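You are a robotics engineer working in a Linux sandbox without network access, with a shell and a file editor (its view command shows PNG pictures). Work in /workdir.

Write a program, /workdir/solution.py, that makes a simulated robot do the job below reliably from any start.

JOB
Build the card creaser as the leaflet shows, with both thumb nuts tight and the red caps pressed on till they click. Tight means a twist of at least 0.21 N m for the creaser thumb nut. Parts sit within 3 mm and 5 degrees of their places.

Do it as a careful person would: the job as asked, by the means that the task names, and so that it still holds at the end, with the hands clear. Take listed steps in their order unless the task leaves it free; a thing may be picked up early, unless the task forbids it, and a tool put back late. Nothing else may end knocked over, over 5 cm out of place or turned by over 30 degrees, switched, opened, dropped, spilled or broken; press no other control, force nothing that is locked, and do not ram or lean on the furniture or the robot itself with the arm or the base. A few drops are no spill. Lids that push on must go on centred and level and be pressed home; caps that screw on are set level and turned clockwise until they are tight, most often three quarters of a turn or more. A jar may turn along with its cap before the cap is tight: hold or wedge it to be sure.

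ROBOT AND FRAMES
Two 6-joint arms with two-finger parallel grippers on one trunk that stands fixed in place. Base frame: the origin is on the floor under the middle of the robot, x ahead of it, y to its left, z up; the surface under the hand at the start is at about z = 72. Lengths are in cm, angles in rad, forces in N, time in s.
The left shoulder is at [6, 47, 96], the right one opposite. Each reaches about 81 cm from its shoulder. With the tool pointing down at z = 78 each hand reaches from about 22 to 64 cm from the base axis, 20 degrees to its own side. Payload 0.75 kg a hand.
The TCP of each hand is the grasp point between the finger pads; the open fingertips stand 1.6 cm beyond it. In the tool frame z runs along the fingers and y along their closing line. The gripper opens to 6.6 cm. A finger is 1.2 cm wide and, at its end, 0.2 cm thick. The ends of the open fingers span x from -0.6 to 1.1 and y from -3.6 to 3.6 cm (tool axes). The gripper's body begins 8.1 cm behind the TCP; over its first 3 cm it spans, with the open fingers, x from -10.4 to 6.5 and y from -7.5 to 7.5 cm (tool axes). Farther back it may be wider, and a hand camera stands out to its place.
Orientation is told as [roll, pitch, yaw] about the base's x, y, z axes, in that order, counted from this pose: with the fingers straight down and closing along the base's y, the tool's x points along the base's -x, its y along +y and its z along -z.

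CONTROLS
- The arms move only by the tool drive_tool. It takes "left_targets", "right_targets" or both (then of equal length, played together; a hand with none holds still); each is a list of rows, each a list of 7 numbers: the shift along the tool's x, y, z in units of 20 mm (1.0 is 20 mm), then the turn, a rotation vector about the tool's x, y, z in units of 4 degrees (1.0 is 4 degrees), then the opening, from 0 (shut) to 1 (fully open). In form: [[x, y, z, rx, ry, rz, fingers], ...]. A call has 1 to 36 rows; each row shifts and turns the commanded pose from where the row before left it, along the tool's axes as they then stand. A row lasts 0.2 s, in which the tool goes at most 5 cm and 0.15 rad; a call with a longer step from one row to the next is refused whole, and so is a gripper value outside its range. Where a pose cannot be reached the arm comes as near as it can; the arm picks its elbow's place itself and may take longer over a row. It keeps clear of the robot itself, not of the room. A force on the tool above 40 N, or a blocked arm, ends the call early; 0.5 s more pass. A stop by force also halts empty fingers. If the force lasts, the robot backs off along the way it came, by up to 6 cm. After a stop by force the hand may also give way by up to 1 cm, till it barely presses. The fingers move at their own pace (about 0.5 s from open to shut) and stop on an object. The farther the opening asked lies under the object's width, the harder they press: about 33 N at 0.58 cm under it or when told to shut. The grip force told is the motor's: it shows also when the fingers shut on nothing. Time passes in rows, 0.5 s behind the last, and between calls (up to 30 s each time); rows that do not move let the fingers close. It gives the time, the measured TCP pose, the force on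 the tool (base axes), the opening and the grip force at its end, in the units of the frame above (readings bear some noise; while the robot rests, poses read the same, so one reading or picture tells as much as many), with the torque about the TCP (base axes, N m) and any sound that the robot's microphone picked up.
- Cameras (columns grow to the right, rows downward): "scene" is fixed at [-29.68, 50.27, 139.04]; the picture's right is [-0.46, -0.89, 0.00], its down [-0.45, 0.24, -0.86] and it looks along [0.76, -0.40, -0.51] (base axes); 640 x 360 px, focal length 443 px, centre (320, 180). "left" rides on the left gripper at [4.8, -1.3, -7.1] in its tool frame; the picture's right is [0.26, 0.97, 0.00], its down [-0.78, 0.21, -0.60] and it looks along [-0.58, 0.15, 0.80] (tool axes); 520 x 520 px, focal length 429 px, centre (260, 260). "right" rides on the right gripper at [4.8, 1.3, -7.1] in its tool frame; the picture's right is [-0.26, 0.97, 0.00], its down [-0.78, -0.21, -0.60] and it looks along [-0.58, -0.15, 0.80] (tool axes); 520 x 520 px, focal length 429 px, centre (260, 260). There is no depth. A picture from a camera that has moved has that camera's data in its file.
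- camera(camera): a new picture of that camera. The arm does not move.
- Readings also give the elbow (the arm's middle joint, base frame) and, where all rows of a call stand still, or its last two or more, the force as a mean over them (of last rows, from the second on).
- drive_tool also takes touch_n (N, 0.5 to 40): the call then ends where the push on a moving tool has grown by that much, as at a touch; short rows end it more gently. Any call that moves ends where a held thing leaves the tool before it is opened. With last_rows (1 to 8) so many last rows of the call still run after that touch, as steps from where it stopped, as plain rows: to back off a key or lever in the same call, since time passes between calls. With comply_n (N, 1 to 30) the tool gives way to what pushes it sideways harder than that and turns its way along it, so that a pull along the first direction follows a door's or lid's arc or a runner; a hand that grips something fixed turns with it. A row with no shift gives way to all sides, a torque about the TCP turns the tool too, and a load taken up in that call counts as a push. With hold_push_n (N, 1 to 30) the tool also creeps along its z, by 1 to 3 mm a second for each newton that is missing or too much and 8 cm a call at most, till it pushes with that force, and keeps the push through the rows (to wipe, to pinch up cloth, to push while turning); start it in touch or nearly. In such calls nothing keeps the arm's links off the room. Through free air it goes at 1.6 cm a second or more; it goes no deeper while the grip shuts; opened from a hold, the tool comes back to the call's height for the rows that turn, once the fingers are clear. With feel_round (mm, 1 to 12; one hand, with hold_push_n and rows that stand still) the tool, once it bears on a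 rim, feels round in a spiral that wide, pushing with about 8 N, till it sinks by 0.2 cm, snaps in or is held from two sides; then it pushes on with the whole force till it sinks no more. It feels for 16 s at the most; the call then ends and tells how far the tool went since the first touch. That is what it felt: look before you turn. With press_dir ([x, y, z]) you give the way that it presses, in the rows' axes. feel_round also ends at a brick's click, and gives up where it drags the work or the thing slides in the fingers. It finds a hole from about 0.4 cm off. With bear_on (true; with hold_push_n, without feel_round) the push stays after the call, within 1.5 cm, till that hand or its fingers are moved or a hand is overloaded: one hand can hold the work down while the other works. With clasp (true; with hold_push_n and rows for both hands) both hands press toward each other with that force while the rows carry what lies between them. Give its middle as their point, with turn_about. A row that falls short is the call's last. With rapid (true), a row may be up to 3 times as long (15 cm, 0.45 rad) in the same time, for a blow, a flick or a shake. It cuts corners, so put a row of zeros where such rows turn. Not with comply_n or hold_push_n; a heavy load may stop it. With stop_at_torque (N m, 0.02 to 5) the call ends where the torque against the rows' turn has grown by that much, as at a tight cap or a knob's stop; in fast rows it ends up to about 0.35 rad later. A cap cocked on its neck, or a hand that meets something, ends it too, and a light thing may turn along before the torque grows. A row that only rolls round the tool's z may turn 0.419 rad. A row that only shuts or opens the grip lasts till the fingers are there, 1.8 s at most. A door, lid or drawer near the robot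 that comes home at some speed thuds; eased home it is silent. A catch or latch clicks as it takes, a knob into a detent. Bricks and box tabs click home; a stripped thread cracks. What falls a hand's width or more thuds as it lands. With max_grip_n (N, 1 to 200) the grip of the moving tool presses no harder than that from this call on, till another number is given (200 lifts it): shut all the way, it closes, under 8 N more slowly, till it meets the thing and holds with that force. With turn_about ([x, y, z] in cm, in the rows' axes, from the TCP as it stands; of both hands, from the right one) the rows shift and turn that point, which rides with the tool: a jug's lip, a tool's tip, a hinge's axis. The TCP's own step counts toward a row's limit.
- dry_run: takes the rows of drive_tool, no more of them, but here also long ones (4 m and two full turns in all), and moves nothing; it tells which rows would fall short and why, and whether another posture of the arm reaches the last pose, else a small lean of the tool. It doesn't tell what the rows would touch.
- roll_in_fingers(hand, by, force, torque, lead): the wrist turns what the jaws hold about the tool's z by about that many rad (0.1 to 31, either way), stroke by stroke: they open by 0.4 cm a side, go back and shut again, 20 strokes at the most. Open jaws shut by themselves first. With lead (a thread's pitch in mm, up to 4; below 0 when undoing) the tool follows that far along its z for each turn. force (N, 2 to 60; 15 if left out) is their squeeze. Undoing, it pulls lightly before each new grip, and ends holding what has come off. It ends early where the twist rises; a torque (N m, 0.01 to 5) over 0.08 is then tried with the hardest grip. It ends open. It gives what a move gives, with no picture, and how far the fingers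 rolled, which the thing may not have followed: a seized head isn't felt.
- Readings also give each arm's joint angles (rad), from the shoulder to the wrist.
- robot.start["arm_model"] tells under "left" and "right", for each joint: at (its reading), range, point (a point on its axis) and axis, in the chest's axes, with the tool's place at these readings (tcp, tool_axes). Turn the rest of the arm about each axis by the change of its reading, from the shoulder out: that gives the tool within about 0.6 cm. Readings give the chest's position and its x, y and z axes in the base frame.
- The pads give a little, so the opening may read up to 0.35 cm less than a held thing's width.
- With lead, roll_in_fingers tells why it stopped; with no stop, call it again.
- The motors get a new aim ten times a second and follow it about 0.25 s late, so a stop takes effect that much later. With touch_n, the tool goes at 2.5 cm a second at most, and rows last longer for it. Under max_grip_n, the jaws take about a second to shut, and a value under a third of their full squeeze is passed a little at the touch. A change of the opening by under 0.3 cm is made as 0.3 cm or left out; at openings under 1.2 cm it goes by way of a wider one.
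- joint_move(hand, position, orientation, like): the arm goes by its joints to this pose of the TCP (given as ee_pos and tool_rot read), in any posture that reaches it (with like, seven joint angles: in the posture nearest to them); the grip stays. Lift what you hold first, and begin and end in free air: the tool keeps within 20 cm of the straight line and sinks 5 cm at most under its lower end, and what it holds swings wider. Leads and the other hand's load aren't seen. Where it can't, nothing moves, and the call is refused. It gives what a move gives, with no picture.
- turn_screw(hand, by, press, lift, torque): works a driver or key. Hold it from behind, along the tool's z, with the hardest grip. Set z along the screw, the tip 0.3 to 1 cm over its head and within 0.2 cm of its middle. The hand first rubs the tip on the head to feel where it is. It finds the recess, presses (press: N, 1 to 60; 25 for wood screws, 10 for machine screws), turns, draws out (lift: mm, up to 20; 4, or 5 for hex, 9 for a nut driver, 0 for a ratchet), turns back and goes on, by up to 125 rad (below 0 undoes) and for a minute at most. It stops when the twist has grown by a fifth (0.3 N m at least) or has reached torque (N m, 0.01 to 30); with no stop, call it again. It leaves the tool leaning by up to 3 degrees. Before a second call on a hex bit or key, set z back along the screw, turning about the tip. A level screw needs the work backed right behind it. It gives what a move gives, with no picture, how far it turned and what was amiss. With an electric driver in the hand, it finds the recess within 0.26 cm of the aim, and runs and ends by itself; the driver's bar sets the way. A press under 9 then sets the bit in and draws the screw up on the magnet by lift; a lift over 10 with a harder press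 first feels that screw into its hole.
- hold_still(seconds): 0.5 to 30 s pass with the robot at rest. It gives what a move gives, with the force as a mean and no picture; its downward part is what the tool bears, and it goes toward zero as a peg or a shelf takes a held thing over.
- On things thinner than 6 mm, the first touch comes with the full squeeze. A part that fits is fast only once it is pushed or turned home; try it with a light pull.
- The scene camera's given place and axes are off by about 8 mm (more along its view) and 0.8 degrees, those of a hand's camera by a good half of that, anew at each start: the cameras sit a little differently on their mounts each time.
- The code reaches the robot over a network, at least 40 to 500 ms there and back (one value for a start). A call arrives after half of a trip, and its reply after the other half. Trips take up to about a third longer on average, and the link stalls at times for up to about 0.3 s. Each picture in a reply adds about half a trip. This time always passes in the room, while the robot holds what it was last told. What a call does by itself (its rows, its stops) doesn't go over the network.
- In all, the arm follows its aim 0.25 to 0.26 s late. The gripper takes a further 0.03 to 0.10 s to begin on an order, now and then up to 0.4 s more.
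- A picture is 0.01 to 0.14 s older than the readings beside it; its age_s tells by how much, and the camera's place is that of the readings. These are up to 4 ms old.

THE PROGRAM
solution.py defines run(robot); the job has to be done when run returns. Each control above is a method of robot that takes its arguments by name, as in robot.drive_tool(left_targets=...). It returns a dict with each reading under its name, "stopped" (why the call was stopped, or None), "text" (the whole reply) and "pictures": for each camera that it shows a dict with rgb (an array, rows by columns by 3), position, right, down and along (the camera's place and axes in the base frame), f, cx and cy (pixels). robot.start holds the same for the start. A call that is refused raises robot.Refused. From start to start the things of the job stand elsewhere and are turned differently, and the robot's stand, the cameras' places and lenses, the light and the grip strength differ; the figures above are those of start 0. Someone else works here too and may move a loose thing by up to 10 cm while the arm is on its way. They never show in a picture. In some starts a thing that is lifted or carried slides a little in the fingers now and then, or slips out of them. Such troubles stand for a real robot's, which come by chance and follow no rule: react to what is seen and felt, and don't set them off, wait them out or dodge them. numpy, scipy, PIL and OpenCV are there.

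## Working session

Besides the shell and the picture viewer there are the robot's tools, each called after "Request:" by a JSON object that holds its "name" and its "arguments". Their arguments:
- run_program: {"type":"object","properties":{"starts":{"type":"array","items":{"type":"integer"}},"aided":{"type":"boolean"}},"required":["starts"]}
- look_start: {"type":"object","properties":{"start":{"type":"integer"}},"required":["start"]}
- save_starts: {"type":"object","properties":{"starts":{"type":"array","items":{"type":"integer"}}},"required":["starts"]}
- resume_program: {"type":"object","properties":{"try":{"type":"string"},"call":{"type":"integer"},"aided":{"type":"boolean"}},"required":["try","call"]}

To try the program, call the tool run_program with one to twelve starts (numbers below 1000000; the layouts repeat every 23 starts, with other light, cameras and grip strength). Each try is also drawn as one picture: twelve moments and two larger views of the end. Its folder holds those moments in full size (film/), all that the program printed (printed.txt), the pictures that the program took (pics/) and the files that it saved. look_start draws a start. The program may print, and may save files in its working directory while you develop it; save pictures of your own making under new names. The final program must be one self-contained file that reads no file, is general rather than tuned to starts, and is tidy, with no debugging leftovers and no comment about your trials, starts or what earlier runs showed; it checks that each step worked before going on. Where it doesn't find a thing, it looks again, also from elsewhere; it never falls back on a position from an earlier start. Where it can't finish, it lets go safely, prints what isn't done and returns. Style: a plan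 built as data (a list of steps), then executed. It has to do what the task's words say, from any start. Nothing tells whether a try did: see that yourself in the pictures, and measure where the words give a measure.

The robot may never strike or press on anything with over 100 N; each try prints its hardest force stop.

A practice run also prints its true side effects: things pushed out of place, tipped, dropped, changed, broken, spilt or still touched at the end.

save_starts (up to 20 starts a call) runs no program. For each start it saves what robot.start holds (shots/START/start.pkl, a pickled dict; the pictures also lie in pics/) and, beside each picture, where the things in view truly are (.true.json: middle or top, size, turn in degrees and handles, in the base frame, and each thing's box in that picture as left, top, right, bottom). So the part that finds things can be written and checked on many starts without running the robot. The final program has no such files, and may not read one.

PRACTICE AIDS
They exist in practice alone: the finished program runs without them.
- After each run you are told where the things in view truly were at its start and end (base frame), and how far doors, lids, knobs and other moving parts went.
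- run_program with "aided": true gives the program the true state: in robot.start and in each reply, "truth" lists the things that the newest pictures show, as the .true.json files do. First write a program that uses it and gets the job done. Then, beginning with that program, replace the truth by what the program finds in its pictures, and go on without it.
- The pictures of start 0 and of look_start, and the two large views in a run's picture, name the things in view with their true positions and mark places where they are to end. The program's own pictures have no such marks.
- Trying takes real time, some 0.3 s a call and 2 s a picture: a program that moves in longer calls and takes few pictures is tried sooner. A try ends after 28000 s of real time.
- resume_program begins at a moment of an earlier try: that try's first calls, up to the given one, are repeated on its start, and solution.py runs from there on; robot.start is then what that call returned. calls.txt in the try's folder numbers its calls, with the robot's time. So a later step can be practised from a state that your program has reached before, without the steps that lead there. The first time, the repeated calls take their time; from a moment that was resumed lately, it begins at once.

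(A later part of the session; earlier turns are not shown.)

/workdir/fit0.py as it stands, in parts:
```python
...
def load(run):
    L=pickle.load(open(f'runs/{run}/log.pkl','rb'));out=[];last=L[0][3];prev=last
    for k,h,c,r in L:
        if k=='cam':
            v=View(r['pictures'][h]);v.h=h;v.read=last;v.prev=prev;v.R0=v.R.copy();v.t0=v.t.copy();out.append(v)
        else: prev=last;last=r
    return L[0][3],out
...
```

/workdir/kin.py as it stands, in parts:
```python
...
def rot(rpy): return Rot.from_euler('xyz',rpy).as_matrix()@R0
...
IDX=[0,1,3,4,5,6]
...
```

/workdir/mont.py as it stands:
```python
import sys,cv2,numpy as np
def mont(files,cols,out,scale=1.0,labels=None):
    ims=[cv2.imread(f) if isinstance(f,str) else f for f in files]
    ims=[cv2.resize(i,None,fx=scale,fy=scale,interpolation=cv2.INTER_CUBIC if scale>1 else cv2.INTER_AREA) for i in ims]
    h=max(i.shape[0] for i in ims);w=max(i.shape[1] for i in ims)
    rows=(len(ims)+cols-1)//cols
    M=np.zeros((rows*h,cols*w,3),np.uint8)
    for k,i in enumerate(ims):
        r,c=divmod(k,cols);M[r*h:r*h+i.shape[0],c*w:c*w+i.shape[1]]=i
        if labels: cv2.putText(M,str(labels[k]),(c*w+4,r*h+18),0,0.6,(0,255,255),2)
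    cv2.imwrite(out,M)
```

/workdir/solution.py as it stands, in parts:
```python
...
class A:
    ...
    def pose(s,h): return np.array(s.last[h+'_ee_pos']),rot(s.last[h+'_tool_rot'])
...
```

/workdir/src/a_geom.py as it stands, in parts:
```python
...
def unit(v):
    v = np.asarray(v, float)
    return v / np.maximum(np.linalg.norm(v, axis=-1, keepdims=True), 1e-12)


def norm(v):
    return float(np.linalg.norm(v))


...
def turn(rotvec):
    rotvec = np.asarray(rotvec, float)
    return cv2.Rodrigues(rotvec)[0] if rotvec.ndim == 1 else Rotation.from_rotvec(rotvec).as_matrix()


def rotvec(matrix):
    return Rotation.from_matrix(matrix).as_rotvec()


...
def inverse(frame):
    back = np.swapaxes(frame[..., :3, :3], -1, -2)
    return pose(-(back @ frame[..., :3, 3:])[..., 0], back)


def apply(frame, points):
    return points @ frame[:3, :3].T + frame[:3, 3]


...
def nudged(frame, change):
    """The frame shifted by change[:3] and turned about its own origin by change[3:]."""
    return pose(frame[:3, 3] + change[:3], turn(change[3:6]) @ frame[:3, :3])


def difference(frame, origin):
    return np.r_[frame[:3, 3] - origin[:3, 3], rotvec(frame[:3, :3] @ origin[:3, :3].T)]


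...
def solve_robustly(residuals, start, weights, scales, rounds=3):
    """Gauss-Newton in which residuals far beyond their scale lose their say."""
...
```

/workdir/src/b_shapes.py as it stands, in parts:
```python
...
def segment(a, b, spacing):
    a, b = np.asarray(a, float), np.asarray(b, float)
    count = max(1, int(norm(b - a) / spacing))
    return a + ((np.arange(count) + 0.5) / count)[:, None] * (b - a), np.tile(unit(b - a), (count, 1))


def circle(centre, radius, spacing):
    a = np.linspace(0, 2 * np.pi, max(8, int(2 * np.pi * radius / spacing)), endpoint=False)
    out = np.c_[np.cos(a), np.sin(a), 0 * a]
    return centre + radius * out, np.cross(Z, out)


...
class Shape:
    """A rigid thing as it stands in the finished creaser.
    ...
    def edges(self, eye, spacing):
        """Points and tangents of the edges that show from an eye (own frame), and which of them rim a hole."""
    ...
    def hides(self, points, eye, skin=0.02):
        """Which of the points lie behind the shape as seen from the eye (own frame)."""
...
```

```bash
cd /workdir && rm -f all.pkl && python3 -c "
from mont import mont
p='runs/008_start0/pics/'
mont([p+x+'.png' for x in ['005_right','012_right','020_right','027_right','038_right','047_left']],3,'v/a.png')
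import pickle,numpy as np
np.set_printoptions(precision=3,suppress=True,linewidth=200)
s=pickle.load(open('shots/1/start.pkl','rb'))
print([k for k in s])
for h in('left','right'):
    for k,v in s['arm_model'][h].items(): print(k,v)
print(s['chest position'],s['chest axes'])
"
```

```text
['stopped', 'text', 'clock', 'left_ee_pos', 'left_tool_rot', 'left_contact_force', 'left_torque', 'left_finger_gap', 'left_finger_force', 'left_joint angles', 'left_elbow', 'right_ee_pos', 'right_tool_rot', 'right_contact_force', 'right_torque', 'right_finger_gap', 'right_finger_force', 'right_joint angles', 'right_elbow', 'chest position', 'chest axes', 'pictures', 'arm_model']
at [1.0561, 0.28519, 0.0, 1.13778, 0.00035, 1.73695, 1.05051]
range [[-3.05433, 3.05433], [-1.81514, 1.22173], [0.0, 0.0], [0.03491, 3.10669], [-3.05433, 3.05433], [-1.8326, 2.19911], [-3.05433, 3.05433]]
point [[6.0, 47.0, -4.81], [6.0, 47.0, 0.0], [6.0, 47.0, 0.0], [12.97, 34.68, 27.11], [22.71, 17.46, 30.06], [27.58, 8.85, 31.53], [27.48, 9.01, 21.06]]
axis [[0.0, 0.0, -1.0], [0.8704, 0.4923, 0.0], [0.0, 0.0, 0.0], [0.8704, 0.4923, 0.0], [-0.4869, 0.861, -0.1472], [0.8705, 0.4922, -0.0004], [0.0094, -0.0158, 0.9998]]
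slides [False, False, False, False, False, False, False]
tcp [27.4, 9.16, 11.56]
tool_axes [[-1.0, 0.0049, 0.0087], [0.005, 0.9999, 0.0157], [-0.0086, 0.0158, -0.9998]]
at [0.7182, 0.16354, 0.0, 1.49191, -0.00035, 1.49959, 0.71297]
range [[-3.05433, 3.05433], [-1.81514, 1.22173], [0.0, 0.0], [0.03491, 3.10669], [-3.05433, 3.05433], [-1.8326, 2.19911], [-3.05433, 3.05433]]
point [[6.0, -47.0, -4.8], [6.0, -47.0, 0.0], [6.0, -47.0, 0.0], [14.1, -39.92, 28.63], [29.11, -26.8, 26.94], [36.61, -20.25, 26.09], [36.51, -20.34, 15.62]]
axis [[0.0, 0.0, 1.0], [-0.6581, 0.753, 0.0], [0.0, 0.0, 0.0], [-0.6581, 0.753, 0.0], [0.7503, 0.6557, -0.0846], [-0.6581, 0.753, -0.0003], [-0.01, -0.0092, -0.9999]]
slides [False, False, False, False, False, False, False]
tcp [36.42, -20.43, 6.12]
tool_axes [[-0.9999, -0.0045, 0.0093], [-0.0046, 0.9999, -0.0091], [-0.0093, -0.0092, -0.9999]]
[-0.01, -0.02, 95.99] [[1.0, -0.0002, 0.0], [0.0002, 1.0, 0.0], [0.0, 0.0, 1.0]]
```

View /workdir/v/a.png

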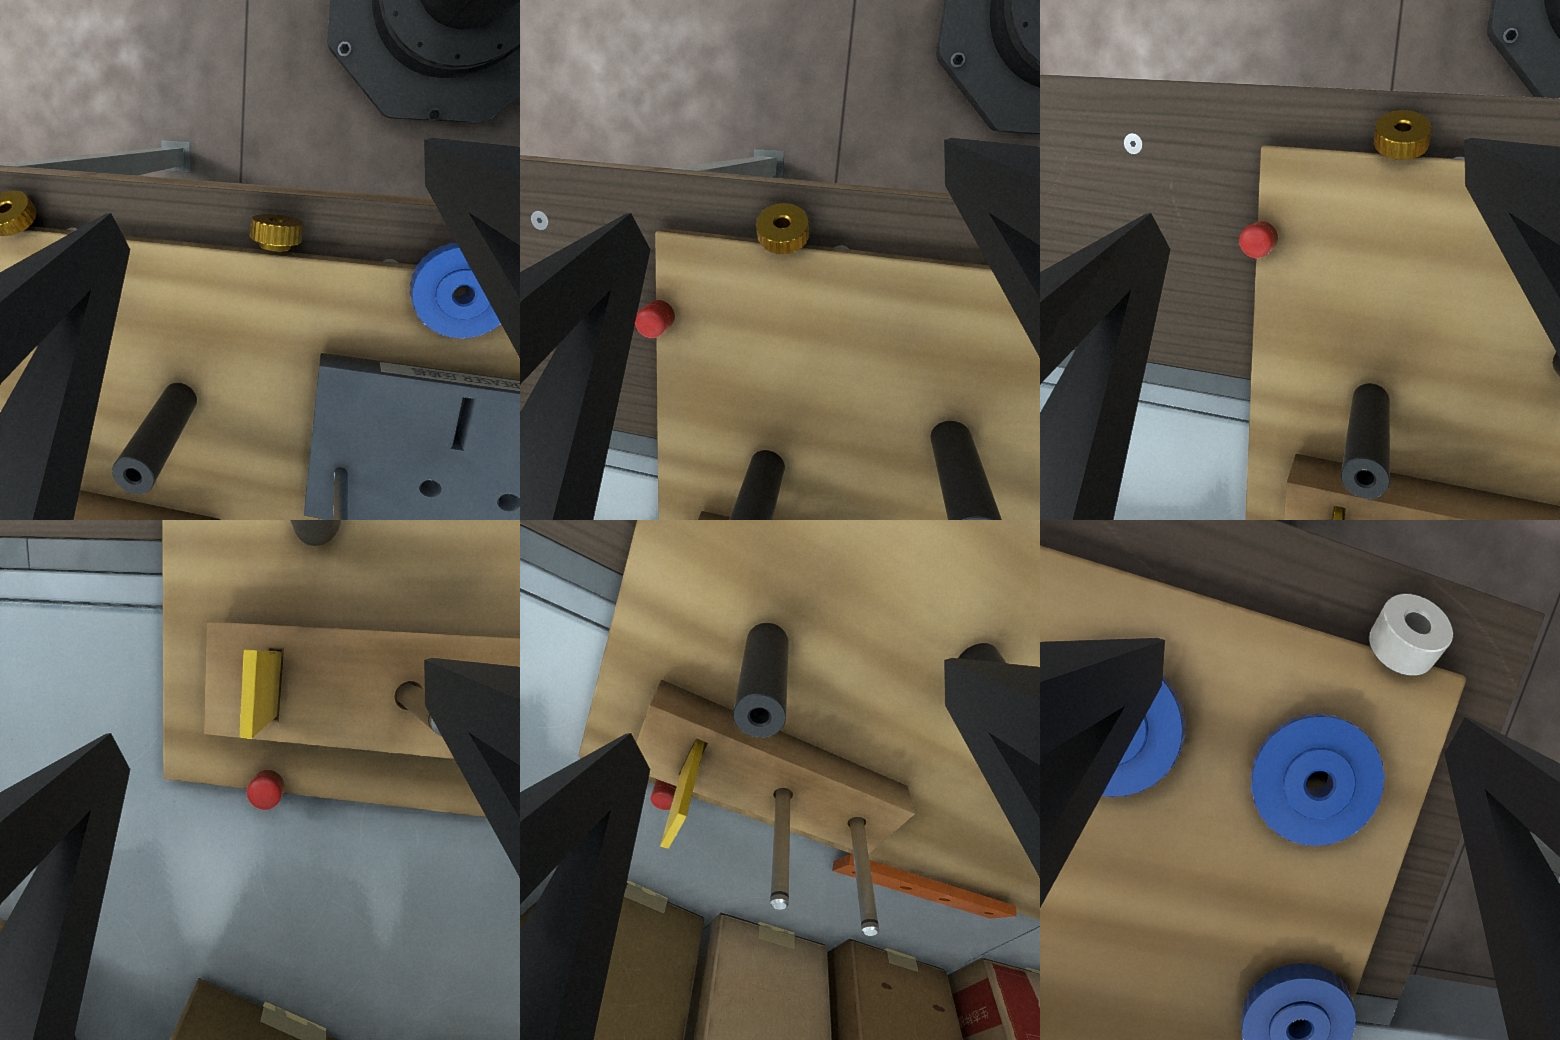

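```bash
cd /workdir && cat > src/c_parts.py <<'EOF'


# ---------------------------------------------------------------- the things of the job

AXLE_Y, POST_Y, POST_TOP = 2.2, 7.5, 9.85
SLOT = np.array([-4.78, -1.205])


def outline(low, high):
    corners = [(low[0], low[1], 0), (low[0], high[1], 0), (high[0], high[1], 0), (high[0], low[1], 0)]
    return list(zip(corners, corners[1:] + corners[:1]))


BASE = Shape(blocks=[((-7.18, -9.48, -1.55), (3.94, 9.48, 0))],
             turned=[(0, y, [(0.39, 0, False), (0.39, POST_TOP - 0.15, False), (0.295, POST_TOP, True)])
                     for y in (POST_Y, -POST_Y)],
             holes=[(0, y, 0, 0.58) for y in (AXLE_Y, -AXLE_Y)],
             lines=outline(SLOT - (1.715, 0.296), SLOT + (1.715, 0.296)))
BOARD = Shape(blocks=[((-14.0, -37.0, TABLE_Z - PLATE_Z), (16.7, 37.0, BOARD_Z - PLATE_Z))])
EOF
cat > src/d_links.py <<'EOF'


# ---------------------------------------------------------------- the arm's geometry

TOOL_IN_WRIST = np.array([-Z, Y, X]).T
JOINT_AXES = (2, 1, 1, 0, 1, 0)


def about(axis, by):
    """Rotations about one of the three coordinate axes."""
    i, j = (axis + 1) % 3, (axis + 2) % 3
    out = np.zeros(np.shape(by) + (3, 3))
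    out[..., axis, axis], out[..., i, i], out[..., j, j] = 1, np.cos(by), np.cos(by)
    out[..., j, i], out[..., i, j] = np.sin(by), -np.sin(by)
    return out


class Links:
    """One arm's kinematics. Its joints are counted from the arm stretched out level along x, elbow up."""
    LOW = np.array([-2.0, -2.4, 0.45, -1.9, 0.25, -2.95])
    HIGH = np.array([2.0, -0.2, 2.5, 1.9, 2.1, 2.95])

    def __init__(self, model, chest):
        shoulder, elbow, wrist = np.array(model["point"])[[1, 3, 5]]
        self.shoulder = shoulder + chest
        self.lengths = norm(elbow - shoulder), norm(wrist - elbow), norm(model["tcp"] - wrist)

    def tool(self, joints):
        rotation, place = np.eye(3), self.shoulder
        for k, length in enumerate((0, self.lengths[0], self.lengths[1], 0, 0, self.lengths[2])):
            rotation = rotation @ about(JOINT_AXES[k], joints[..., k])
            place = place + length * rotation[..., 0]
        return pose(place, rotation @ TOOL_IN_WRIST)

    def joints(self, tool):
        """The joints for tool poses; a pose beyond reach gives a straight elbow."""
        upper, fore, hand = self.lengths
        link = tool[..., :3, :3] @ TOOL_IN_WRIST.T
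        x, y, z = np.moveaxis(tool[..., :3, 3] - hand * link[..., 0] - self.shoulder, -1, 0)
        bend = np.arccos(np.clip((x * x + y * y + z * z - upper ** 2 - fore ** 2) / (2 * upper * fore), -1, 1))
        pitch = -np.arctan2(z, np.hypot(x, y)) - np.arctan2(fore * np.sin(bend), upper + fore * np.cos(bend))
        swing = np.arctan2(y, x)
        m = about(1, -pitch - bend) @ about(2, -swing) @ link
        return np.stack([swing, pitch, bend, np.arctan2(m[..., 1, 0], -m[..., 2, 0]),
                         np.arccos(np.clip(m[..., 0, 0], -1, 1)), np.arctan2(m[..., 0, 1], m[..., 0, 2])], -1)

    def strain(self, joints):
        """How awkward postures are: near 0 when easy, infinite beyond the joints' range."""
        room = np.minimum(joints - self.LOW, self.HIGH - joints)
        cost = (np.maximum(0.3 - room, 0) ** 2).sum(-1) / 0.09 + 0.2 * joints[..., 3] ** 2 + 0.03 * joints[..., 5] ** 2
        return np.where((room > 0).all(-1), cost, np.inf)


def finger_corners(gap, side):
    """The corners of a finger's tapered end in the tool frame: four at its tip, then four further back."""
    return np.array([(middle + way * half, side * (gap / 2 + y), z)
                     for middle, half, ys, z in ((0.337, 0.5, (-0.007, 0.164), 1.6), (-0.14, 2.06, (0.56, 2.68), -4.0))
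                     for way in (-1, 1) for y in ys])
EOF
cat > build.py <<'EOF'
import sys,glob
src=''.join(open(f).read() for f in sorted(glob.glob('/workdir/src/*.py')))
open('/workdir/lib.py','w').write(src)
if len(sys.argv)>1:
    extra=''
    if sys.argv[1]!='final':
        extra='\n\n'+open('/workdir/dev/hooks.py').read()+''.join('\n\n'+open(f'/workdir/dev/{n}.py').read() for n in sys.argv[1:] if n!='hooks')
    open('/workdir/solution.py','w').write(src+extra)
EOF
mkdir -p dev && python3 build.py && python3 -c "
from lib import *
import pickle
np.set_printoptions(precision=4,suppress=True,linewidth=200)
from kin import rot,IDX
for run in ('005_start0','005_start3'):
  L=pickle.load(open(f'runs/{run}/log.pkl','rb'));s=L[0][3]
  for h in HANDS:
    K=Links(s['arm_model'][h],np.array(s['chest position']));print(K.lengths,K.shoulder)
    A=[];B=[]
    for k,_,c,r in L:
        if h+'_ee_pos' in r:
            T=pose(r[h+'_ee_pos'],rot(r[h+'_tool_rot']));q=K.joints(T);A.append(q);B.append(np.array(r[h+'_joint angles'])[IDX])
            assert np.abs(K.tool(q)-T).max()<1e-6
    A=np.array(A);B=np.array(B)
    for j in range(6):
        p=np.polyfit(A[:,j],B[:,j],1);print(j,p,np.std(np.polyval(p,A[:,j])-B[:,j]).round(5),end=' | ')
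    print()
print(L[1][3]['text'])
for k,_,c,r in L:
    if k=='cam': print({a:b for a,b in r.items() if a!='pictures'},{a:b for a,b in list(r['pictures'].values())[0].items() if a!='rgb'});break
"
```

```text
(30.587553024065194, 29.998756640900968, 19.982374733749744) [ 5.99 47.   96.  ]
0 [-0.9995  0.0007] 0.00068 | 1 [1.0007 1.3759] 0.00124 | 2 [1.0017 0.1942] 0.0019 | 3 [-0.9978  0.0004] 0.00079 | 4 [ 1.0014 -0.0014] 0.00134 | 5 [-0.9997 -0.0008] 0.00086 | 
(30.588998022164766, 29.998628301974076, 19.972108050979497) [  5.99 -47.    96.  ]
0 [0.9994 0.0007] 0.00064 | 1 [1.0002 1.3752] 0.00091 | 2 [1.     0.1958] 0.00117 | 3 [ 1.0021 -0.0002] 0.0008 | 4 [0.998  0.0042] 0.00084 | 5 [ 0.9995 -0.0002] 0.00075 | 
(30.584484628647903, 30.000124999739583, 19.9724234884002) [ 6.01 47.01 96.  ]
0 [-1.0005 -0.0008] 0.00071 | 1 [0.9992 1.3742] 0.0011 | 2 [0.9987 0.1972] 0.00182 | 3 [-0.9992  0.0003] 0.00078 | 4 [0.9998 0.0009] 0.00132 | 5 [-0.9997 -0.0013] 0.00089 | 
(30.589125518719886, 29.996408118306434, 19.972796499238658) [  6.01 -46.99  96.  ]
0 [0.9998 0.0001] 0.0008 | 1 [0.9991 1.3744] 0.00273 | 2 [0.9965 0.1994] 0.00521 | 3 [ 0.9999 -0.    ] 0.00074 | 4 [0.9945 0.0097] 0.0027 | 5 [ 0.9993 -0.0008] 0.00152 | 
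clock: 2.3
left_ee_pos: [35.03, 40.0, 107.44]
left_tool_rot: [-0.003, 0.014, 0.0]
left_contact_force: [0.3, 0.2, -2.5]
left_torque: [-0.02, -0.14, 0.0]
left_finger_gap: 6.59
left_finger_force: 0.1
left_joint angles: [0.232, -0.19, 0.0, 1.735, 0.007, 1.613, 0.23]
left_elbow: [6.09, 47.01, 126.57]
right_ee_pos: [33.79, -9.91, 97.95]
right_tool_rot: [-0.012, 0.011, 0.005]
right_contact_force: [0.8, 2.6, 0.7]
right_torque: [-0.13, 0.03, -0.03]
right_finger_gap: 6.59
right_finger_force: 0.1
right_joint angles: [0.929, 0.389, 0.0, 1.302, 0.002, 1.468, 0.922]
right_elbow: [16.11, -33.5, 121.51]
left joints allow a turn about the tool's z of: [3.142, -2.793]
chest position: [0.01, 0.01, 96.0]
chest axes: [[1.0, 0.0, 0.0], [0.0, 1.0, 0.0], [0.0, 0.0, 1.0]]
{'stopped': None, 'text': 'taken', 'taken': '', 'truth': [{'name': 'steel axle', 'centre': [56.0, -16.5, 79.0], 'size': [1.0, 1.0, 10.5], 'yaw': -90.0, 'tilt': 0, 'foot_top_z': [73.8, 84.3]}, {'name': 'steel axle', 'centre': [56.0, -22.5, 79.0], 'size': [1.0, 1.0, 10.5], 'yaw': -90.0, 'tilt': 0, 'foot_top_z': [73.8, 84.3]}, {'name': 'creasing wheel', 'centre': [34.1, 39.3, 73.9], 'size': [5.2, 5.2, 1.4], 'yaw': -83.0, 'tilt': 0, 'foot_top_z': [73.2, 74.6]}, {'name': 'spacer ring', 'centre': [35.1, 12.1, 73.9], 'size': [2.8, 2.8, 1.4], 'yaw': 146.0, 'tilt': 0, 'foot_top_z': [73.2, 74.6]}, {'name': 'creasing wheel', 'centre': [61.5, 16.9, 73.9], 'size': [5.2, 5.2, 1.4], 'yaw': -157.0, 'tilt': 0, 'foot_top_z': [73.2, 74.6]}, {'name': 'spacer ring', 'centre': [49.2, 39.6, 73.9], 'size': [2.8, 2.8, 1.4], 'yaw': 1.0, 'tilt': 0, 'foot_top_z': [73.2, 74.6]}, {'name': 'creasing wheel', 'centre': [62.1, 32.2, 73.9], 'size': [5.2, 5.2, 1.4], 'yaw': 31.0, 'tilt': 0, 'foot_top_z': [73.2, 74.6]}, {'name': 'spacer ring', 'centre': [36.1, 26.7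, 73.9], 'size': [2.8, 2.8, 1.4], 'yaw': -57.0, 'tilt': 0, 'foot_top_z': [73.2, 74.6]}, {'name': 'creasing wheel', 'centre': [42.1, 37.4, 73.9], 'size': [5.2, 5.2, 1.4], 'yaw': -172.0, 'tilt': 0, 'foot_top_z': [73.2, 74.6]}, {'name': 'spacer ring', 'centre': [39.0, 19.7, 73.9], 'size': [2.8, 2.8, 1.4], 'yaw': -151.0, 'tilt': 0, 'foot_top_z': [73.2, 74.6]}, {'name': 'creasing wheel', 'centre': [47.4, 26.5, 73.9], 'size': [5.2, 5.2, 1.4], 'yaw': -113.0, 'tilt': 0, 'foot_top_z': [73.2, 74.6]}, {'name': 'spacer ring', 'centre': [32.7, 3.5, 73.9], 'size': [2.8, 2.8, 1.4], 'yaw': 55.0, 'tilt': 0, 'foot_top_z': [73.2, 74.6]}, {'name': 'post sleeve', 'centre': [43.0, -13.1, 76.8], 'size': [2.4, 2.4, 7.1], 'yaw': 21.0, 'tilt': 0, 'foot_top_z': [73.2, 80.3]}, {'name': 'post sleeve', 'centre': [61.3, -10.4, 76.8], 'size': [2.4, 2.4, 7.1], 'yaw': 97.0, 'tilt': 0, 'foot_top_z': [73.2, 80.3]}, {'name': 'bridge plate', 'centre': [61.4, 4.4, 73.7], 'size': [18.4, 3.4, 1.0], 'yaw': 13.0, 'tilt': 0, 'foot_top_z': [73.2, 74.2]}, {'name': 'feed guide', 'centre': [56.0, -29.0, 77.8], 'size': [0.5, 3.2, 8.0], 'yaw': -90.0, 'tilt': 0, 'foot_top_z': [73.8, 81.8]}]} {'position': array([ 25.14,  -1.01, 109.81]), 'right': array([0.0736, 0.9869, 0.1438]), 'down': array([ 0.8923, -0.1295,  0.4325]), 'along': array([ 0.4454,  0.0965, -0.8901]), 'f': 429.0, 'cx': 260.0, 'cy': 260.0, 'age_s': 0.038}
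```

```bash
cd /workdir && cat > src/e_arm.py <<'EOF'


# ---------------------------------------------------------------- driving an arm

OPEN_GAP = 6.6
ROW_SHIFT, ROW_TURN, CALL_ROWS = 2.0, np.radians(4), 36
FINGERS_DOWN = np.diag([-1.0, 1.0, -1.0])


def picture_pose(picture):
    axes = np.array([picture["right"], picture["down"], picture["along"]]).T
    return pose(picture["position"], Rotation.from_matrix(axes).as_matrix())


def between(start, end, count):
    """Evenly spaced poses on the straight way from start to end."""
    change, shares = difference(end, start), np.linspace(0, 1, count)[:, None]
    return pose(start[:3, 3] + shares * change[:3], turn(shares * change[3:]) @ start[:3, :3])


def steps_of(poses):
    """Shift and turn from each pose to the next, in the axes of the former."""
    steps = inverse(poses[:-1]) @ poses[1:]
    return steps[:, :3, 3], rotvec(steps[:, :3, :3])


class Arm:
    """One arm, worked in true joints: the motors' readings plus an offset that calibration finds.

    A soft joint stays behind its command by its sag, and by its play against the way it last moved.
    Commands lead the wanted joints by as much.
    """
    PLAY = np.array([3.0, 10.0, 9.0, 5.5, 5.5, 3.5]) * 1e-3

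    def __init__(self, robot, hand):
        self.robot, self.hand = robot, hand
        self.links = Links(robot.start["arm_model"][hand], robot.start["chest position"])
        self.offset, self.sag = np.zeros(6), np.zeros(6)
        self.note(robot.start)
        self.command, self.opening = self.read, OPEN_GAP
        self.given_mount = inverse(self.tool) @ picture_pose(robot.start["pictures"][hand])
        self.mount = self.given_mount

    def note(self, reply):
        self.reply = reply
        rotation = Rotation.from_euler("xyz", reply[self.hand + "_tool_rot"]).as_matrix() @ FINGERS_DOWN
        self.read = self.links.joints(pose(reply[self.hand + "_ee_pos"], rotation))
        self.gap = reply[self.hand + "_finger_gap"]
        self.force = np.array(reply[self.hand + "_contact_force"])

    @property
    def joints(self):
        return self.read + self.offset

    @property
    def tool(self):
        return self.links.tool(self.joints)

    def send(self, commands, **options):
        """Plays one row for each commanded posture; tells whether the call ran to its end."""
        shifts, turns = steps_of(self.links.tool(np.vstack([self.command, commands])))
        rows = np.c_[shifts / ROW_SHIFT, turns / ROW_TURN, np.full(len(shifts), np.clip(self.opening / OPEN_GAP, 0, 1))]
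        self.note(self.robot.drive_tool(**{self.hand + "_targets": rows.tolist()}, **options))
        cut_short = bool(self.reply["stopped"]) or any("out of reach" in key for key in self.reply)
        self.command = self.read if cut_short else commands[-1]
        return not cut_short

    def follow(self, path, speed, **options):
        """Moves through postures, easing in and out, at most speed cm a row."""
        shifts, turns = steps_of(self.links.tool(path))
        way = np.r_[0, np.cumsum(np.maximum(np.linalg.norm(shifts, axis=1), 27 * np.linalg.norm(turns, axis=1)) + 1e-9)]
        count = int(1.6 * way[-1] / speed) + 2
        calls = -(-count // (CALL_ROWS - 2))
        ease = (1 - np.cos(np.linspace(0, np.pi, -(-count // calls) + 1)[1:])) / 2
        for call in range(calls):
            marks = (call + np.r_[ease, 1, 1]) / calls * way[-1]
            wanted = np.stack([np.interp(marks, way, column) for column in path.T], 1) - self.offset
            lead, commands = np.clip((self.command - self.read - self.sag) / self.PLAY, -1, 1), []
            for before, now in zip([self.read, *wanted], wanted):
                lead = np.clip(lead + (now - before) / 6e-4, -1, 1)
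                commands.append(now + self.sag + lead * self.PLAY)
            start = self.read
            if not self.send(np.array(commands), **options):
                return False
            self.learn_sag(start, lead)
        return True

    def learn_sag(self, start, lead):
        moved = (np.abs(self.read - start) > 1e-3) & (np.abs(lead) == 1)
        self.sag = self.sag + 0.7 * moved * (self.command - self.read - lead * self.PLAY - self.sag)

    def glide(self, goal, speed=0.8, **options):
        """Moves the tool straight to a pose."""
        return self.follow(self.links.joints(between(self.tool, goal, 25)), speed, **options)

    def wait(self, seconds):
        self.note(self.robot.hold_still(seconds=seconds))

    def look(self):
        """A picture taken at rest."""
        for _ in range(4):
            picture = self.robot.camera(camera=self.hand)["pictures"][self.hand]
            drift = difference(picture_pose(picture), self.links.tool(self.read) @ self.given_mount)
            if norm(drift[:3]) < 0.04:
                break
            self.wait(1.0)
        return View(picture, self)
EOF
cat > src/f_view.py <<'EOF'


# ---------------------------------------------------------------- pictures

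class View:
    """A hand camera's picture, with the posture it was taken in."""

    def __init__(self, picture, arm):
        self.image = cv2.GaussianBlur(picture["rgb"].astype(np.float32), (0, 0), 0.6)
        self.focal, self.centre = picture["f"], np.array([picture["cx"], picture["cy"]]) - 0.5
        self.arm, self.gap = arm, arm.gap
        self.read = arm.links.joints(picture_pose(picture) @ inverse(arm.given_mount))
        self.refresh()

    def refresh(self):
        """Places the camera by the arm's present calibration and masks the fingers."""
        self.tool = self.arm.links.tool(self.read + self.arm.offset)
        self.camera = self.tool @ self.arm.mount
        covered = np.zeros(self.image.shape[:2], np.uint8)
        for side in (1, -1):
            corners = self.project(finger_corners(self.gap, side), self.arm.mount)
            cv2.fillConvexPoly(covered, cv2.convexHull(corners.astype(np.int32)), 1)
        self.clear = cv2.dilate(covered, np.ones((9, 9))) == 0

    @property
    def eye(self):
        return self.camera[:3, 3]

    def project(self, points, camera=None):
        camera = self.camera if camera is None else camera
        seen = (points - camera[:3, 3]) @ camera[:3, :3]
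        return seen[..., :2] / np.maximum(seen[..., 2:], 0.5) * self.focal + self.centre

    def ray(self, pixels):
        flat = (np.asarray(pixels, float) - self.centre) / self.focal
        return unit(np.concatenate([flat, np.ones_like(flat[..., :1])], -1) @ self.camera[:3, :3].T)

    def on_plane(self, pixels, z):
        rays = self.ray(pixels)
        return self.eye + rays * (z - self.eye[2]) / np.minimum(rays[..., 2:], -0.05)

    def inside(self, pixels, border=3):
        return ((pixels > border) & (pixels < np.array(self.clear.shape[::-1]) - 1 - border)).all(-1)

    def pick(self, array, pixels):
        columns, rows = np.moveaxis(np.clip(pixels + 0.5, 0, np.array(self.clear.shape[::-1]) - 1).astype(int), -1, 0)
        return array[rows, columns]

    def shows(self, points):
        pixels = self.project(points)
        return self.inside(pixels) & self.pick(self.clear, pixels) & ((points - self.eye) @ self.camera[:3, 2] > 1)

    def find_edges(self, points, tangents, reach, camera=None):
        """Searches across projected edge points for the picture's edges, about reach pixels far.

        Gives the pixels, the ways searched, how far along these an edge lies, and its strength from 0 to 1.
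        """
        pixels = self.project(points, camera)
        along = unit(self.project(points + 0.01 * tangents, camera) - pixels)
        across = along[:, ::-1] * (1, -1)
        ticks = np.arange(-int(2 * reach + 3), int(2 * reach + 3) + 1)
        line = (pixels[:, None] + ticks[:, None] * across[:, None]).astype(np.float32)
        colours = sum(cv2.remap(self.image, line + (side * along[:, None]).astype(np.float32), None, cv2.INTER_LINEAR,
                                borderMode=cv2.BORDER_REPLICATE) for side in (-1.5, 0, 1.5)) / 3
        slope = np.linalg.norm(colours[:, 2:] - colours[:, :-2], axis=2)
        before, here, after, ticks = slope[:, :-2], slope[:, 1:-1], slope[:, 2:], ticks[2:-2]
        strength = np.where((here >= before) & (here > after) & (here > 8), here / (here + 25), 0)
        best = np.arange(len(points)), (strength * np.exp(-0.5 * (ticks / reach) ** 2)).argmax(1)
        fine = 0.5 * (before - after)[best] / np.minimum((before - 2 * here + after)[best], -1e-6)
        return pixels, across, ticks[best[1]] + np.clip(fine, -1, 1), strength[best]

    def leverage(self, points, across):
        """How far points move across their edges, in pixels, for each cm they shift."""
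        seen = (points - self.eye) @ self.camera[:3, :3]
        inward = -(across * seen[:, :2]).sum(1) / seen[:, 2]
        return (np.c_[across, inward] * self.focal / seen[:, 2:]) @ self.camera[:3, :3].T


@dataclass
class Fit:
    """A pose fitted to pictures: the share of its edges that were found there, and how many were looked for."""
    pose: np.ndarray
    support: float = 0.0
    count: int = 0


def visible_edges(shape, place, view, others, spacing):
    eye = apply(inverse(place), view.eye)
    points, tangents, _ = shape.edges(eye, spacing * norm(eye) / view.focal)
    points, tangents = apply(place, points), tangents @ place[:3, :3].T
    seen = view.shows(points)
    for other in others:
        back = inverse(other.pose)
        seen &= ~other.shape.hides(apply(back, points), apply(back, view.eye), skin=-0.03)
    return points[seen], tangents[seen]


def fit_edges(shape, start, views, reaches, leeway=(3, 3, 3, 1, 1, 1), others=(), spacing=4):
    """Moves a shape from a starting pose till its edges lie on those of the pictures.

    leeway tells how far it may be expected to shift along and turn about the base's axes;
    others are things that may hide it.
    """
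    place, stiffness = start, 1 / np.square(leeway)
    for reach in reaches:
        rows = []
        for view in views:
            points, tangents = visible_edges(shape, place, view, others, spacing)
            if len(points):
                _, across, offsets, strength = view.find_edges(points, tangents, reach)
                lever = view.leverage(points, across)
                rows.append(np.c_[lever, np.cross(points - place[:3, 3], lever), offsets, strength])
        if not rows:
            return Fit(start)
        rows = np.vstack(rows)
        jacobian, offsets, strength, change = rows[:, :6], rows[:, 6], rows[:, 7], np.zeros(6)
        for _ in range(3):
            misses = offsets - jacobian @ change
            weights = strength / (1 + (misses / reach) ** 2) ** 2 / max(reach, 1) ** 2
            change += np.linalg.solve(jacobian.T @ (jacobian * weights[:, None]) + np.diag(stiffness),
                                      jacobian.T @ (weights * misses) - stiffness * (difference(place, start) + change))
        place = nudged(place, change)
    found = np.minimum(strength / 0.4, 1) * np.exp(-0.5 * ((offsets - jacobian @ change) / 0.8) ** 2)
    return Fit(place, float(found.mean()), len(found))
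EOF
cat > src/g_calibrate.py <<'EOF'


# ---------------------------------------------------------------- finding the base and calibrating on it

MAP_STEP = 0.4
BASE_MIDDLE = np.array([-1.62, 0, 0])


def base_guesses(view, yaws):
    """Poses at which a plate of the base's size is bluer than its surroundings, the likeliest first."""
    xs, ys = np.arange(10, 85, MAP_STEP), np.arange(-60, 60, MAP_STEP)
    ground = np.stack([*np.meshgrid(xs, ys, indexing="ij"), np.full((len(xs), len(ys)), PLATE_Z)], -1)
    colours = np.log(view.pick(view.image, view.project(ground)) + 8)
    blueness, shown = colours[..., 2] - colours[..., 0], view.shows(ground)
    if shown.sum() < 500:
        return []
    low, high = np.percentile(blueness[shown], (10, 90))
    blueness = (np.clip((blueness - low) / (high - low) * 3 - 1.5, -1, 1) * shown).astype(np.float32)
    ticks = np.arange(-36, 37) * MAP_STEP
    around, guesses = np.stack([*np.meshgrid(ticks, ticks, indexing="ij"), np.zeros((73, 73))], -1), []
    for yaw in yaws:
        beyond = (np.abs(around @ turn(yaw * Z))[..., :2] - (5.56, 9.48)).max(-1)
        plate, rim = beyond < 0, (beyond > 0.6) & (beyond < 3)
        match = cv2.filter2D(blueness, -1, plate / plate.sum() - rim / rim.sum(), borderType=cv2.BORDER_CONSTANT)
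        best = np.unravel_index(match.argmax(), match.shape)
        guesses.append((match[best], pose(ground[best] - turn(yaw * Z) @ BASE_MIDDLE, turn(yaw * Z))))
    return [place for _, place in sorted(guesses, key=lambda guess: -guess[0])]


def sight_base(view, guesses):
    """The best fit of the base to one picture, as the still uncertain camera pose makes it out."""
    fits = [fit_edges(BASE, guess, [view], (12, 10, 8, 6, 4, 3, 2, 1.5, 1), (3, 3, 3, 0.1, 0.1, 0.1), spacing=7)
            for guess in guesses]
    return max(fits, key=lambda fit: fit.support * min(fit.count, 150), default=Fit(pose()))


def finger_edges(view):
    """Points and tangents, in the tool frame, of the fingers' outline in a picture."""
    found = []
    for side in (1, -1):
        corners = finger_corners(view.gap, side)
        hull = cv2.convexHull(view.project(corners, view.arm.mount).astype(np.float32), returnPoints=False).ravel()
        found += [segment(corners[i], corners[j], 0.2) for i, j in zip(hull, np.roll(hull, 1)) if min(i, j) < 4]
    points, tangents = np.vstack([edge[0] for edge in found]), np.vstack([edge[1] for edge in found])
    seen = view.inside(view.project(points, view.arm.mount))
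    return points[seen], tangents[seen]


def calibrate(arms, sightings, base, finger_reaches=()):
    """Finds the joints' offsets, the cameras' mounts and the base's pose that explain all sightings of the base.

    A sighting is a view with the base's pose in its camera's frame. With finger_reaches the outline of the
    fingers in these views ties each mount to its tool. Gives the base's pose and each sighting's miss in pixels.
    """
    marks = np.array([(x, y, 0) for x in (-7, 4) for y in (-9, 9)] + [(0, y, POST_TOP) for y in (POST_Y, -POST_Y)])
    usual = np.r_[20, 20, 1, np.tile([0.02, 0.02, 0.02, 0.07, 0.07, 0.07, 0.4, 0.4, 0.4, 0.007, 0.007, 0.007], 2)]
    level = pose((*base[:2, 3], PLATE_Z), turn(np.arctan2(base[1, 0], base[0, 0]) * Z))

    def unpack(x):
        own = dict(zip(arms, x[3:].reshape(2, 12)))
        return (nudged(level, np.r_[x[:2], 0, 0, 0, x[2]]),
                {arm: (own[arm][:6], nudged(arm.given_mount, own[arm][6:])) for arm in arms})

    def residuals(x, outlines):
        place, settings = unpack(x)
        misses = []
        for view, seen in sightings:
            offset, mount = settings[view.arm]
            misses.append((view.project(apply(place, marks), view.arm.links.tool(view.read + offset) @ mount)
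                           - view.project(apply(seen, marks), pose())).ravel())
        for view, points, across, targets in outlines:
            misses.append(((view.project(points, settings[view.arm][1]) - targets) * across).sum(1))
        return np.concatenate([x / usual, *misses])

    x = np.r_[0, 0, 0, np.ravel([np.r_[arm.offset, difference(arm.mount, arm.given_mount)] for arm in arms])]
    for reach in (None, *finger_reaches):
        outlines, weights = [], [np.ones(len(x) + 2 * len(marks) * len(sightings))]
        for view, _ in sightings if reach else ():
            points, tangents = finger_edges(view)
            pixels, across, offsets, strength = view.find_edges(points, tangents, reach, view.arm.mount)
            outlines.append((view, points, across, pixels + offsets[:, None] * across))
            weights.append(0.1 * strength)
        weights = np.concatenate(weights)
        scales = np.r_[np.full(len(x), 1e3), np.full(2 * len(marks) * len(sightings), 6 if reach else 300)]
        x = solve_robustly(lambda x: residuals(x, outlines), x, weights,
                           np.r_[scales, np.full(len(weights) - len(scales), reach or 1)], 2 if reach else 4)
        for arm, setting in unpack(x)[1].items():
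            arm.offset, arm.mount = setting
    misses = residuals(x, [])[len(x):].reshape(len(sightings), -1)
    return unpack(x)[0], np.sqrt((misses ** 2).mean(1))
EOF
cat > dev/hooks.py <<'EOF'
import pickle as _pickle, time as _time, sys as _sys
np.set_printoptions(precision=3, suppress=True, linewidth=200)
def _strip(r):
    r = dict(r)
    if 'pictures' in r:
        r['pictures'] = {h: {k: v for k, v in p.items() if k != 'rgb'} for h, p in r['pictures'].items()}
    return r
class Logged:
    def __init__(s, robot):
        s._r = robot; s.start = robot.start; s.Refused = robot.Refused; s.log = [('start', {}, _strip(robot.start))]; s.notes = []
    def __getattr__(s, name):
        if name.startswith('_'): raise AttributeError(name)
        def call(**k):
            try: r = getattr(s._r, name)(**k)
            except s.Refused as e:
                s.log.append((name, k, {'refused': str(e)})); raise
            s.log.append((name, k, _strip(r))); return r
        return call
    def remark(s, *a): s.notes.append((len(s.log) - 1, *a))
    def save(s): _pickle.dump((s.log, s.notes), open('log.pkl', 'wb'))
EOF
cat > dv.py <<'EOF'
import pickle,glob,cv2,numpy as np,os
from mont import mont
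np.set_printoptions(precision=3,suppress=True,linewidth=200)
def rundir(n): return glob.glob(f'/workdir/runs/{n}*')[0] if not os.path.isdir(f'/workdir/runs/{n}') else f'/workdir/runs/{n}'
def load(n): return pickle.load(open(rundir(n)+'/log.pkl','rb'))
def with_rgb(n,i,r):
    r=dict(r)
    if 'pictures' in r:
        r['pictures']={h:dict(p,rgb=cv2.imread(f'{rundir(n)}/pics/{i:03d}_{h}.png')[...,::-1].copy()) for h,p in r['pictures'].items()}
    return r
class Fake:
    def __init__(s,start): s.start=start
def canvas(v,z=1): return cv2.resize(np.clip(v.image[...,::-1],0,255).astype(np.uint8),None,fx=z,fy=z,interpolation=cv2.INTER_CUBIC)
def dots(im,px,z=1,col=(0,255,0),r=6):
    for u in (px+0.5)*z-0.5:
        if np.abs(u).max()<1e4: cv2.circle(im,(int(round(u[0]*8)),int(round(u[1]*8))),r,col,-1,cv2.LINE_AA,3)
    return im
def overlay(v,items,z=1,im=None,col=(0,255,0)):
    import lib
    im=canvas(v,z) if im is None else im
    for shape,place in items:
        p,_=lib.visible_edges(shape,place,v,(),4)
        dots(im,v.project(p),z,col)
    return im
EOF
python3 build.py && cat > t10.py <<'EOF'
from lib import *
from dv import *
import time
for run in ('005_start0','005_start3','005_start5'):
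    L=pickle.load(open(f'runs/{run}/log.pkl','rb'));arms={h:Arm(Fake(L[0][3]),h) for h in HANDS}
    S=[];base=None;n={h:0 for h in HANDS};out=[];t0=time.time()
    for k,h,c,r in L[1:]:
        if k!='cam':
            for a in arms.values():a.note(r)
            continue
        n[h]+=1
        if n[h]%3!=1: continue
        v=View(r['pictures'][h],arms[h])
        if base is None: g=base_guesses(v,np.arange(0,2*np.pi,np.pi/18))[:4]
        else:
            yaw=np.arctan2(base[1,0],base[0,0]);g=[base]+base_guesses(v,yaw+np.array([-.1,0,.1]))[:1]
        f=sight_base(v,g);out.append((h[0],round(f.support,2),f.count))
        if f.support>0.6:
            S.append((v,inverse(v.camera)@f.pose));base,m=calibrate(list(arms.values()),S,f.pose if base is None else base)
    print(out);print(time.time()-t0,m)
    for rs in [(),(10,7,5,3,2,1.5)]:
        base,m=calibrate(list(arms.values()),S,base,rs);print(time.time()-t0,m,difference(base,pose()))
        for a in arms.values(): print(np.degrees(a.offset),difference(a.mount,a.given_mount)*[1,1,1,57.3,57.3,57.3])
EOF
python3 t10.py
```

```text
[('r', 0.92, 242), ('r', 0.92, 228), ('r', 0.91, 299), ('r', 0.91, 234), ('r', 0.93, 302), ('r', 0.9, 273), ('r', 0.93, 246), ('r', 0.92, 264), ('l', 0.87, 261), ('l', 0.94, 229), ('l', 0.88, 246), ('l', 0.88, 286), ('l', 0.89, 266), ('l', 0.81, 290), ('l', 0.93, 287), ('l', 0.85, 278)]
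2.0153234004974365 [0.331 0.33  0.213 0.296 0.239 0.243 0.239 0.428 0.166 0.3   0.269 0.449 0.281 0.503 0.293 0.167]
2.122830629348755 [0.331 0.33  0.213 0.296 0.239 0.243 0.239 0.428 0.166 0.3   0.269 0.449 0.281 0.503 0.293 0.167] [45.491 -7.957 74.8    0.     0.     0.002]
[-0.072  0.294  0.044  0.71   0.374 -2.347] [-0.518 -0.101  0.161  0.327  0.08  -0.003]
[ 1.79   0.438  0.045 -4.187 -1.304  3.85 ] [-0.248 -0.103  0.763  0.354 -0.067  0.042]
2.669978380203247 [0.347 0.38  0.277 0.298 0.306 0.312 0.283 0.438 0.23  0.324 0.248 0.399 0.312 0.524 0.336 0.139] [45.46  -7.935 74.8    0.     0.     0.001]
[-0.123  0.309  0.073  0.728  0.379 -2.149] [-0.465 -0.053  0.137  0.357  0.012 -0.141]
[ 1.84   0.517 -0.022 -4.196 -1.269  4.408] [-0.217 -0.139  0.731  0.3   -0.098 -0.411]
[('r', 0.92, 226), ('r', 0.93, 275), ('r', 0.9, 241), ('r', 0.93, 266), ('r', 0.91, 225), ('r', 0.93, 248), ('r', 0.92, 236), ('r', 0.86, 320), ('l', 0.25, 232), ('l', 0.9, 236), ('l', 0.9, 197), ('l', 0.86, 295), ('l', 0.92, 246), ('l', 0.9, 258), ('l', 0.93, 260), ('l', 0.93, 217)]
1.7629928588867188 [0.253 0.329 0.24  0.181 0.46  0.176 0.184 0.37  0.526 0.957 1.067 3.321 3.752 1.461 1.265]
1.8690741062164307 [0.253 0.329 0.24  0.181 0.46  0.176 0.184 0.37  0.526 0.957 1.067 3.321 3.752 1.461 1.265] [46.213  1.281 74.8    0.     0.    -0.03 ]
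[-1.605 -1.081  1.567  2.293 -5.558 -1.501] [ 0.259 -0.29   0.197 -0.38   0.196  0.004]
[-0.633  0.532 -0.16  -0.715 -0.243 -1.827] [-0.411  0.358  0.106 -0.28   0.358 -0.058]
2.3760428428649902 [0.221 0.22  0.214 0.238 0.225 0.164 0.151 0.344 0.303 0.395 0.484 1.198 7.668 0.424 0.701] [46.5    1.265 74.8    0.     0.    -0.02 ]
[-1.56   0.305  0.053  2.445 -4.816 -1.5  ] [ 0.268 -0.137 -0.194  0.1   -0.011 -0.419]
[-0.861  0.38  -0.124 -0.735 -0.282 -2.985] [-0.59   0.199  0.154 -0.236  0.656  0.314]
[('r', 0.45, 241), ('r', 0.49, 266), ('r', 0.53, 207), ('r', 0.38, 129), ('r', 0.85, 172), ('r', 0.79, 234), ('r', 0.89, 214), ('r', 0.31, 233), ('l', 0.91, 253), ('l', 0.89, 255), ('l', 0.89, 259), ('l', 0.89, 231), ('l', 0.91, 263), ('l', 0.91, 222), ('l', 0.83, 241), ('l', 0.88, 263)]
1.7510087490081787 [0.513 0.499 0.195 0.33  0.507 0.265 0.622 0.614 0.645 1.124 0.391]
1.8237097263336182 [0.513 0.499 0.195 0.33  0.507 0.265 0.622 0.614 0.645 1.124 0.391] [51.117  8.396 74.8    0.     0.     0.029]
[ 1.217  0.372 -0.155  1.303  1.87  -2.376] [-0.112  0.296  0.243 -0.102  0.117 -0.046]
[ 0.822  0.243 -1.664  1.515 -2.533 -4.091] [ 0.369 -0.165 -0.184 -0.307  0.037 -0.019]
2.186694383621216 [0.499 0.507 0.164 0.346 0.52  0.308 0.554 0.689 0.568 1.191 0.461] [51.162  8.485 74.8    0.     0.     0.032]
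[ 1.321  0.409 -0.179  1.296  1.9   -2.315] [-0.063  0.215  0.24  -0.17   0.04  -0.203]
[ 0.835  0.203 -1.827  1.513 -2.368 -3.709] [ 0.332 -0.325 -0.05  -0.358  0.039 -0.615]
```

```bash
cd /workdir && cat > t11.py <<'EOF'
from lib import *
from dv import *
ims=[]
for run,hh in (('005_start5','right'),('005_start3','left')):
    L=pickle.load(open(f'runs/{run}/log.pkl','rb'));arms={h:Arm(Fake(L[0][3]),h) for h in HANDS};n=0
    for k,h,c,r in L[1:]:
        if k!='cam':
            for a in arms.values():a.note(r)
            continue
        if h!=hh: continue
        n+=1
        if n not in ((1,4,10) if hh=='right' else (1,13,16)): continue
        v=View(r['pictures'][h],arms[h]);g=base_guesses(v,np.array([-.1,0,.1]))[:1]
        f=sight_base(v,g);im=overlay(v,[(BASE,g[0])],col=(0,0,255));ims.append(overlay(v,[(BASE,f.pose)],im=im));print(f.support,difference(f.pose,pose()))
mont(ims,3,'v/a.png')
EOF
python3 t11.py
```

```text
0.5397158757525242 [51.124  4.724 72.405 -0.014  0.025 -0.015]
0.48283763099508475 [50.062  4.106 72.372 -0.003  0.017 -0.064]
0.5258804844491529 [51.321  3.111 72.658  0.021  0.019  0.022]
0.21359535171585017 [62.775 -3.156 74.724  0.01   0.064  0.124]
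0.9253207857850941 [45.202  4.066 74.047  0.049  0.078 -0.036]
0.8963513591949794 [45.308  4.83  73.545  0.075  0.085 -0.04 ]
```

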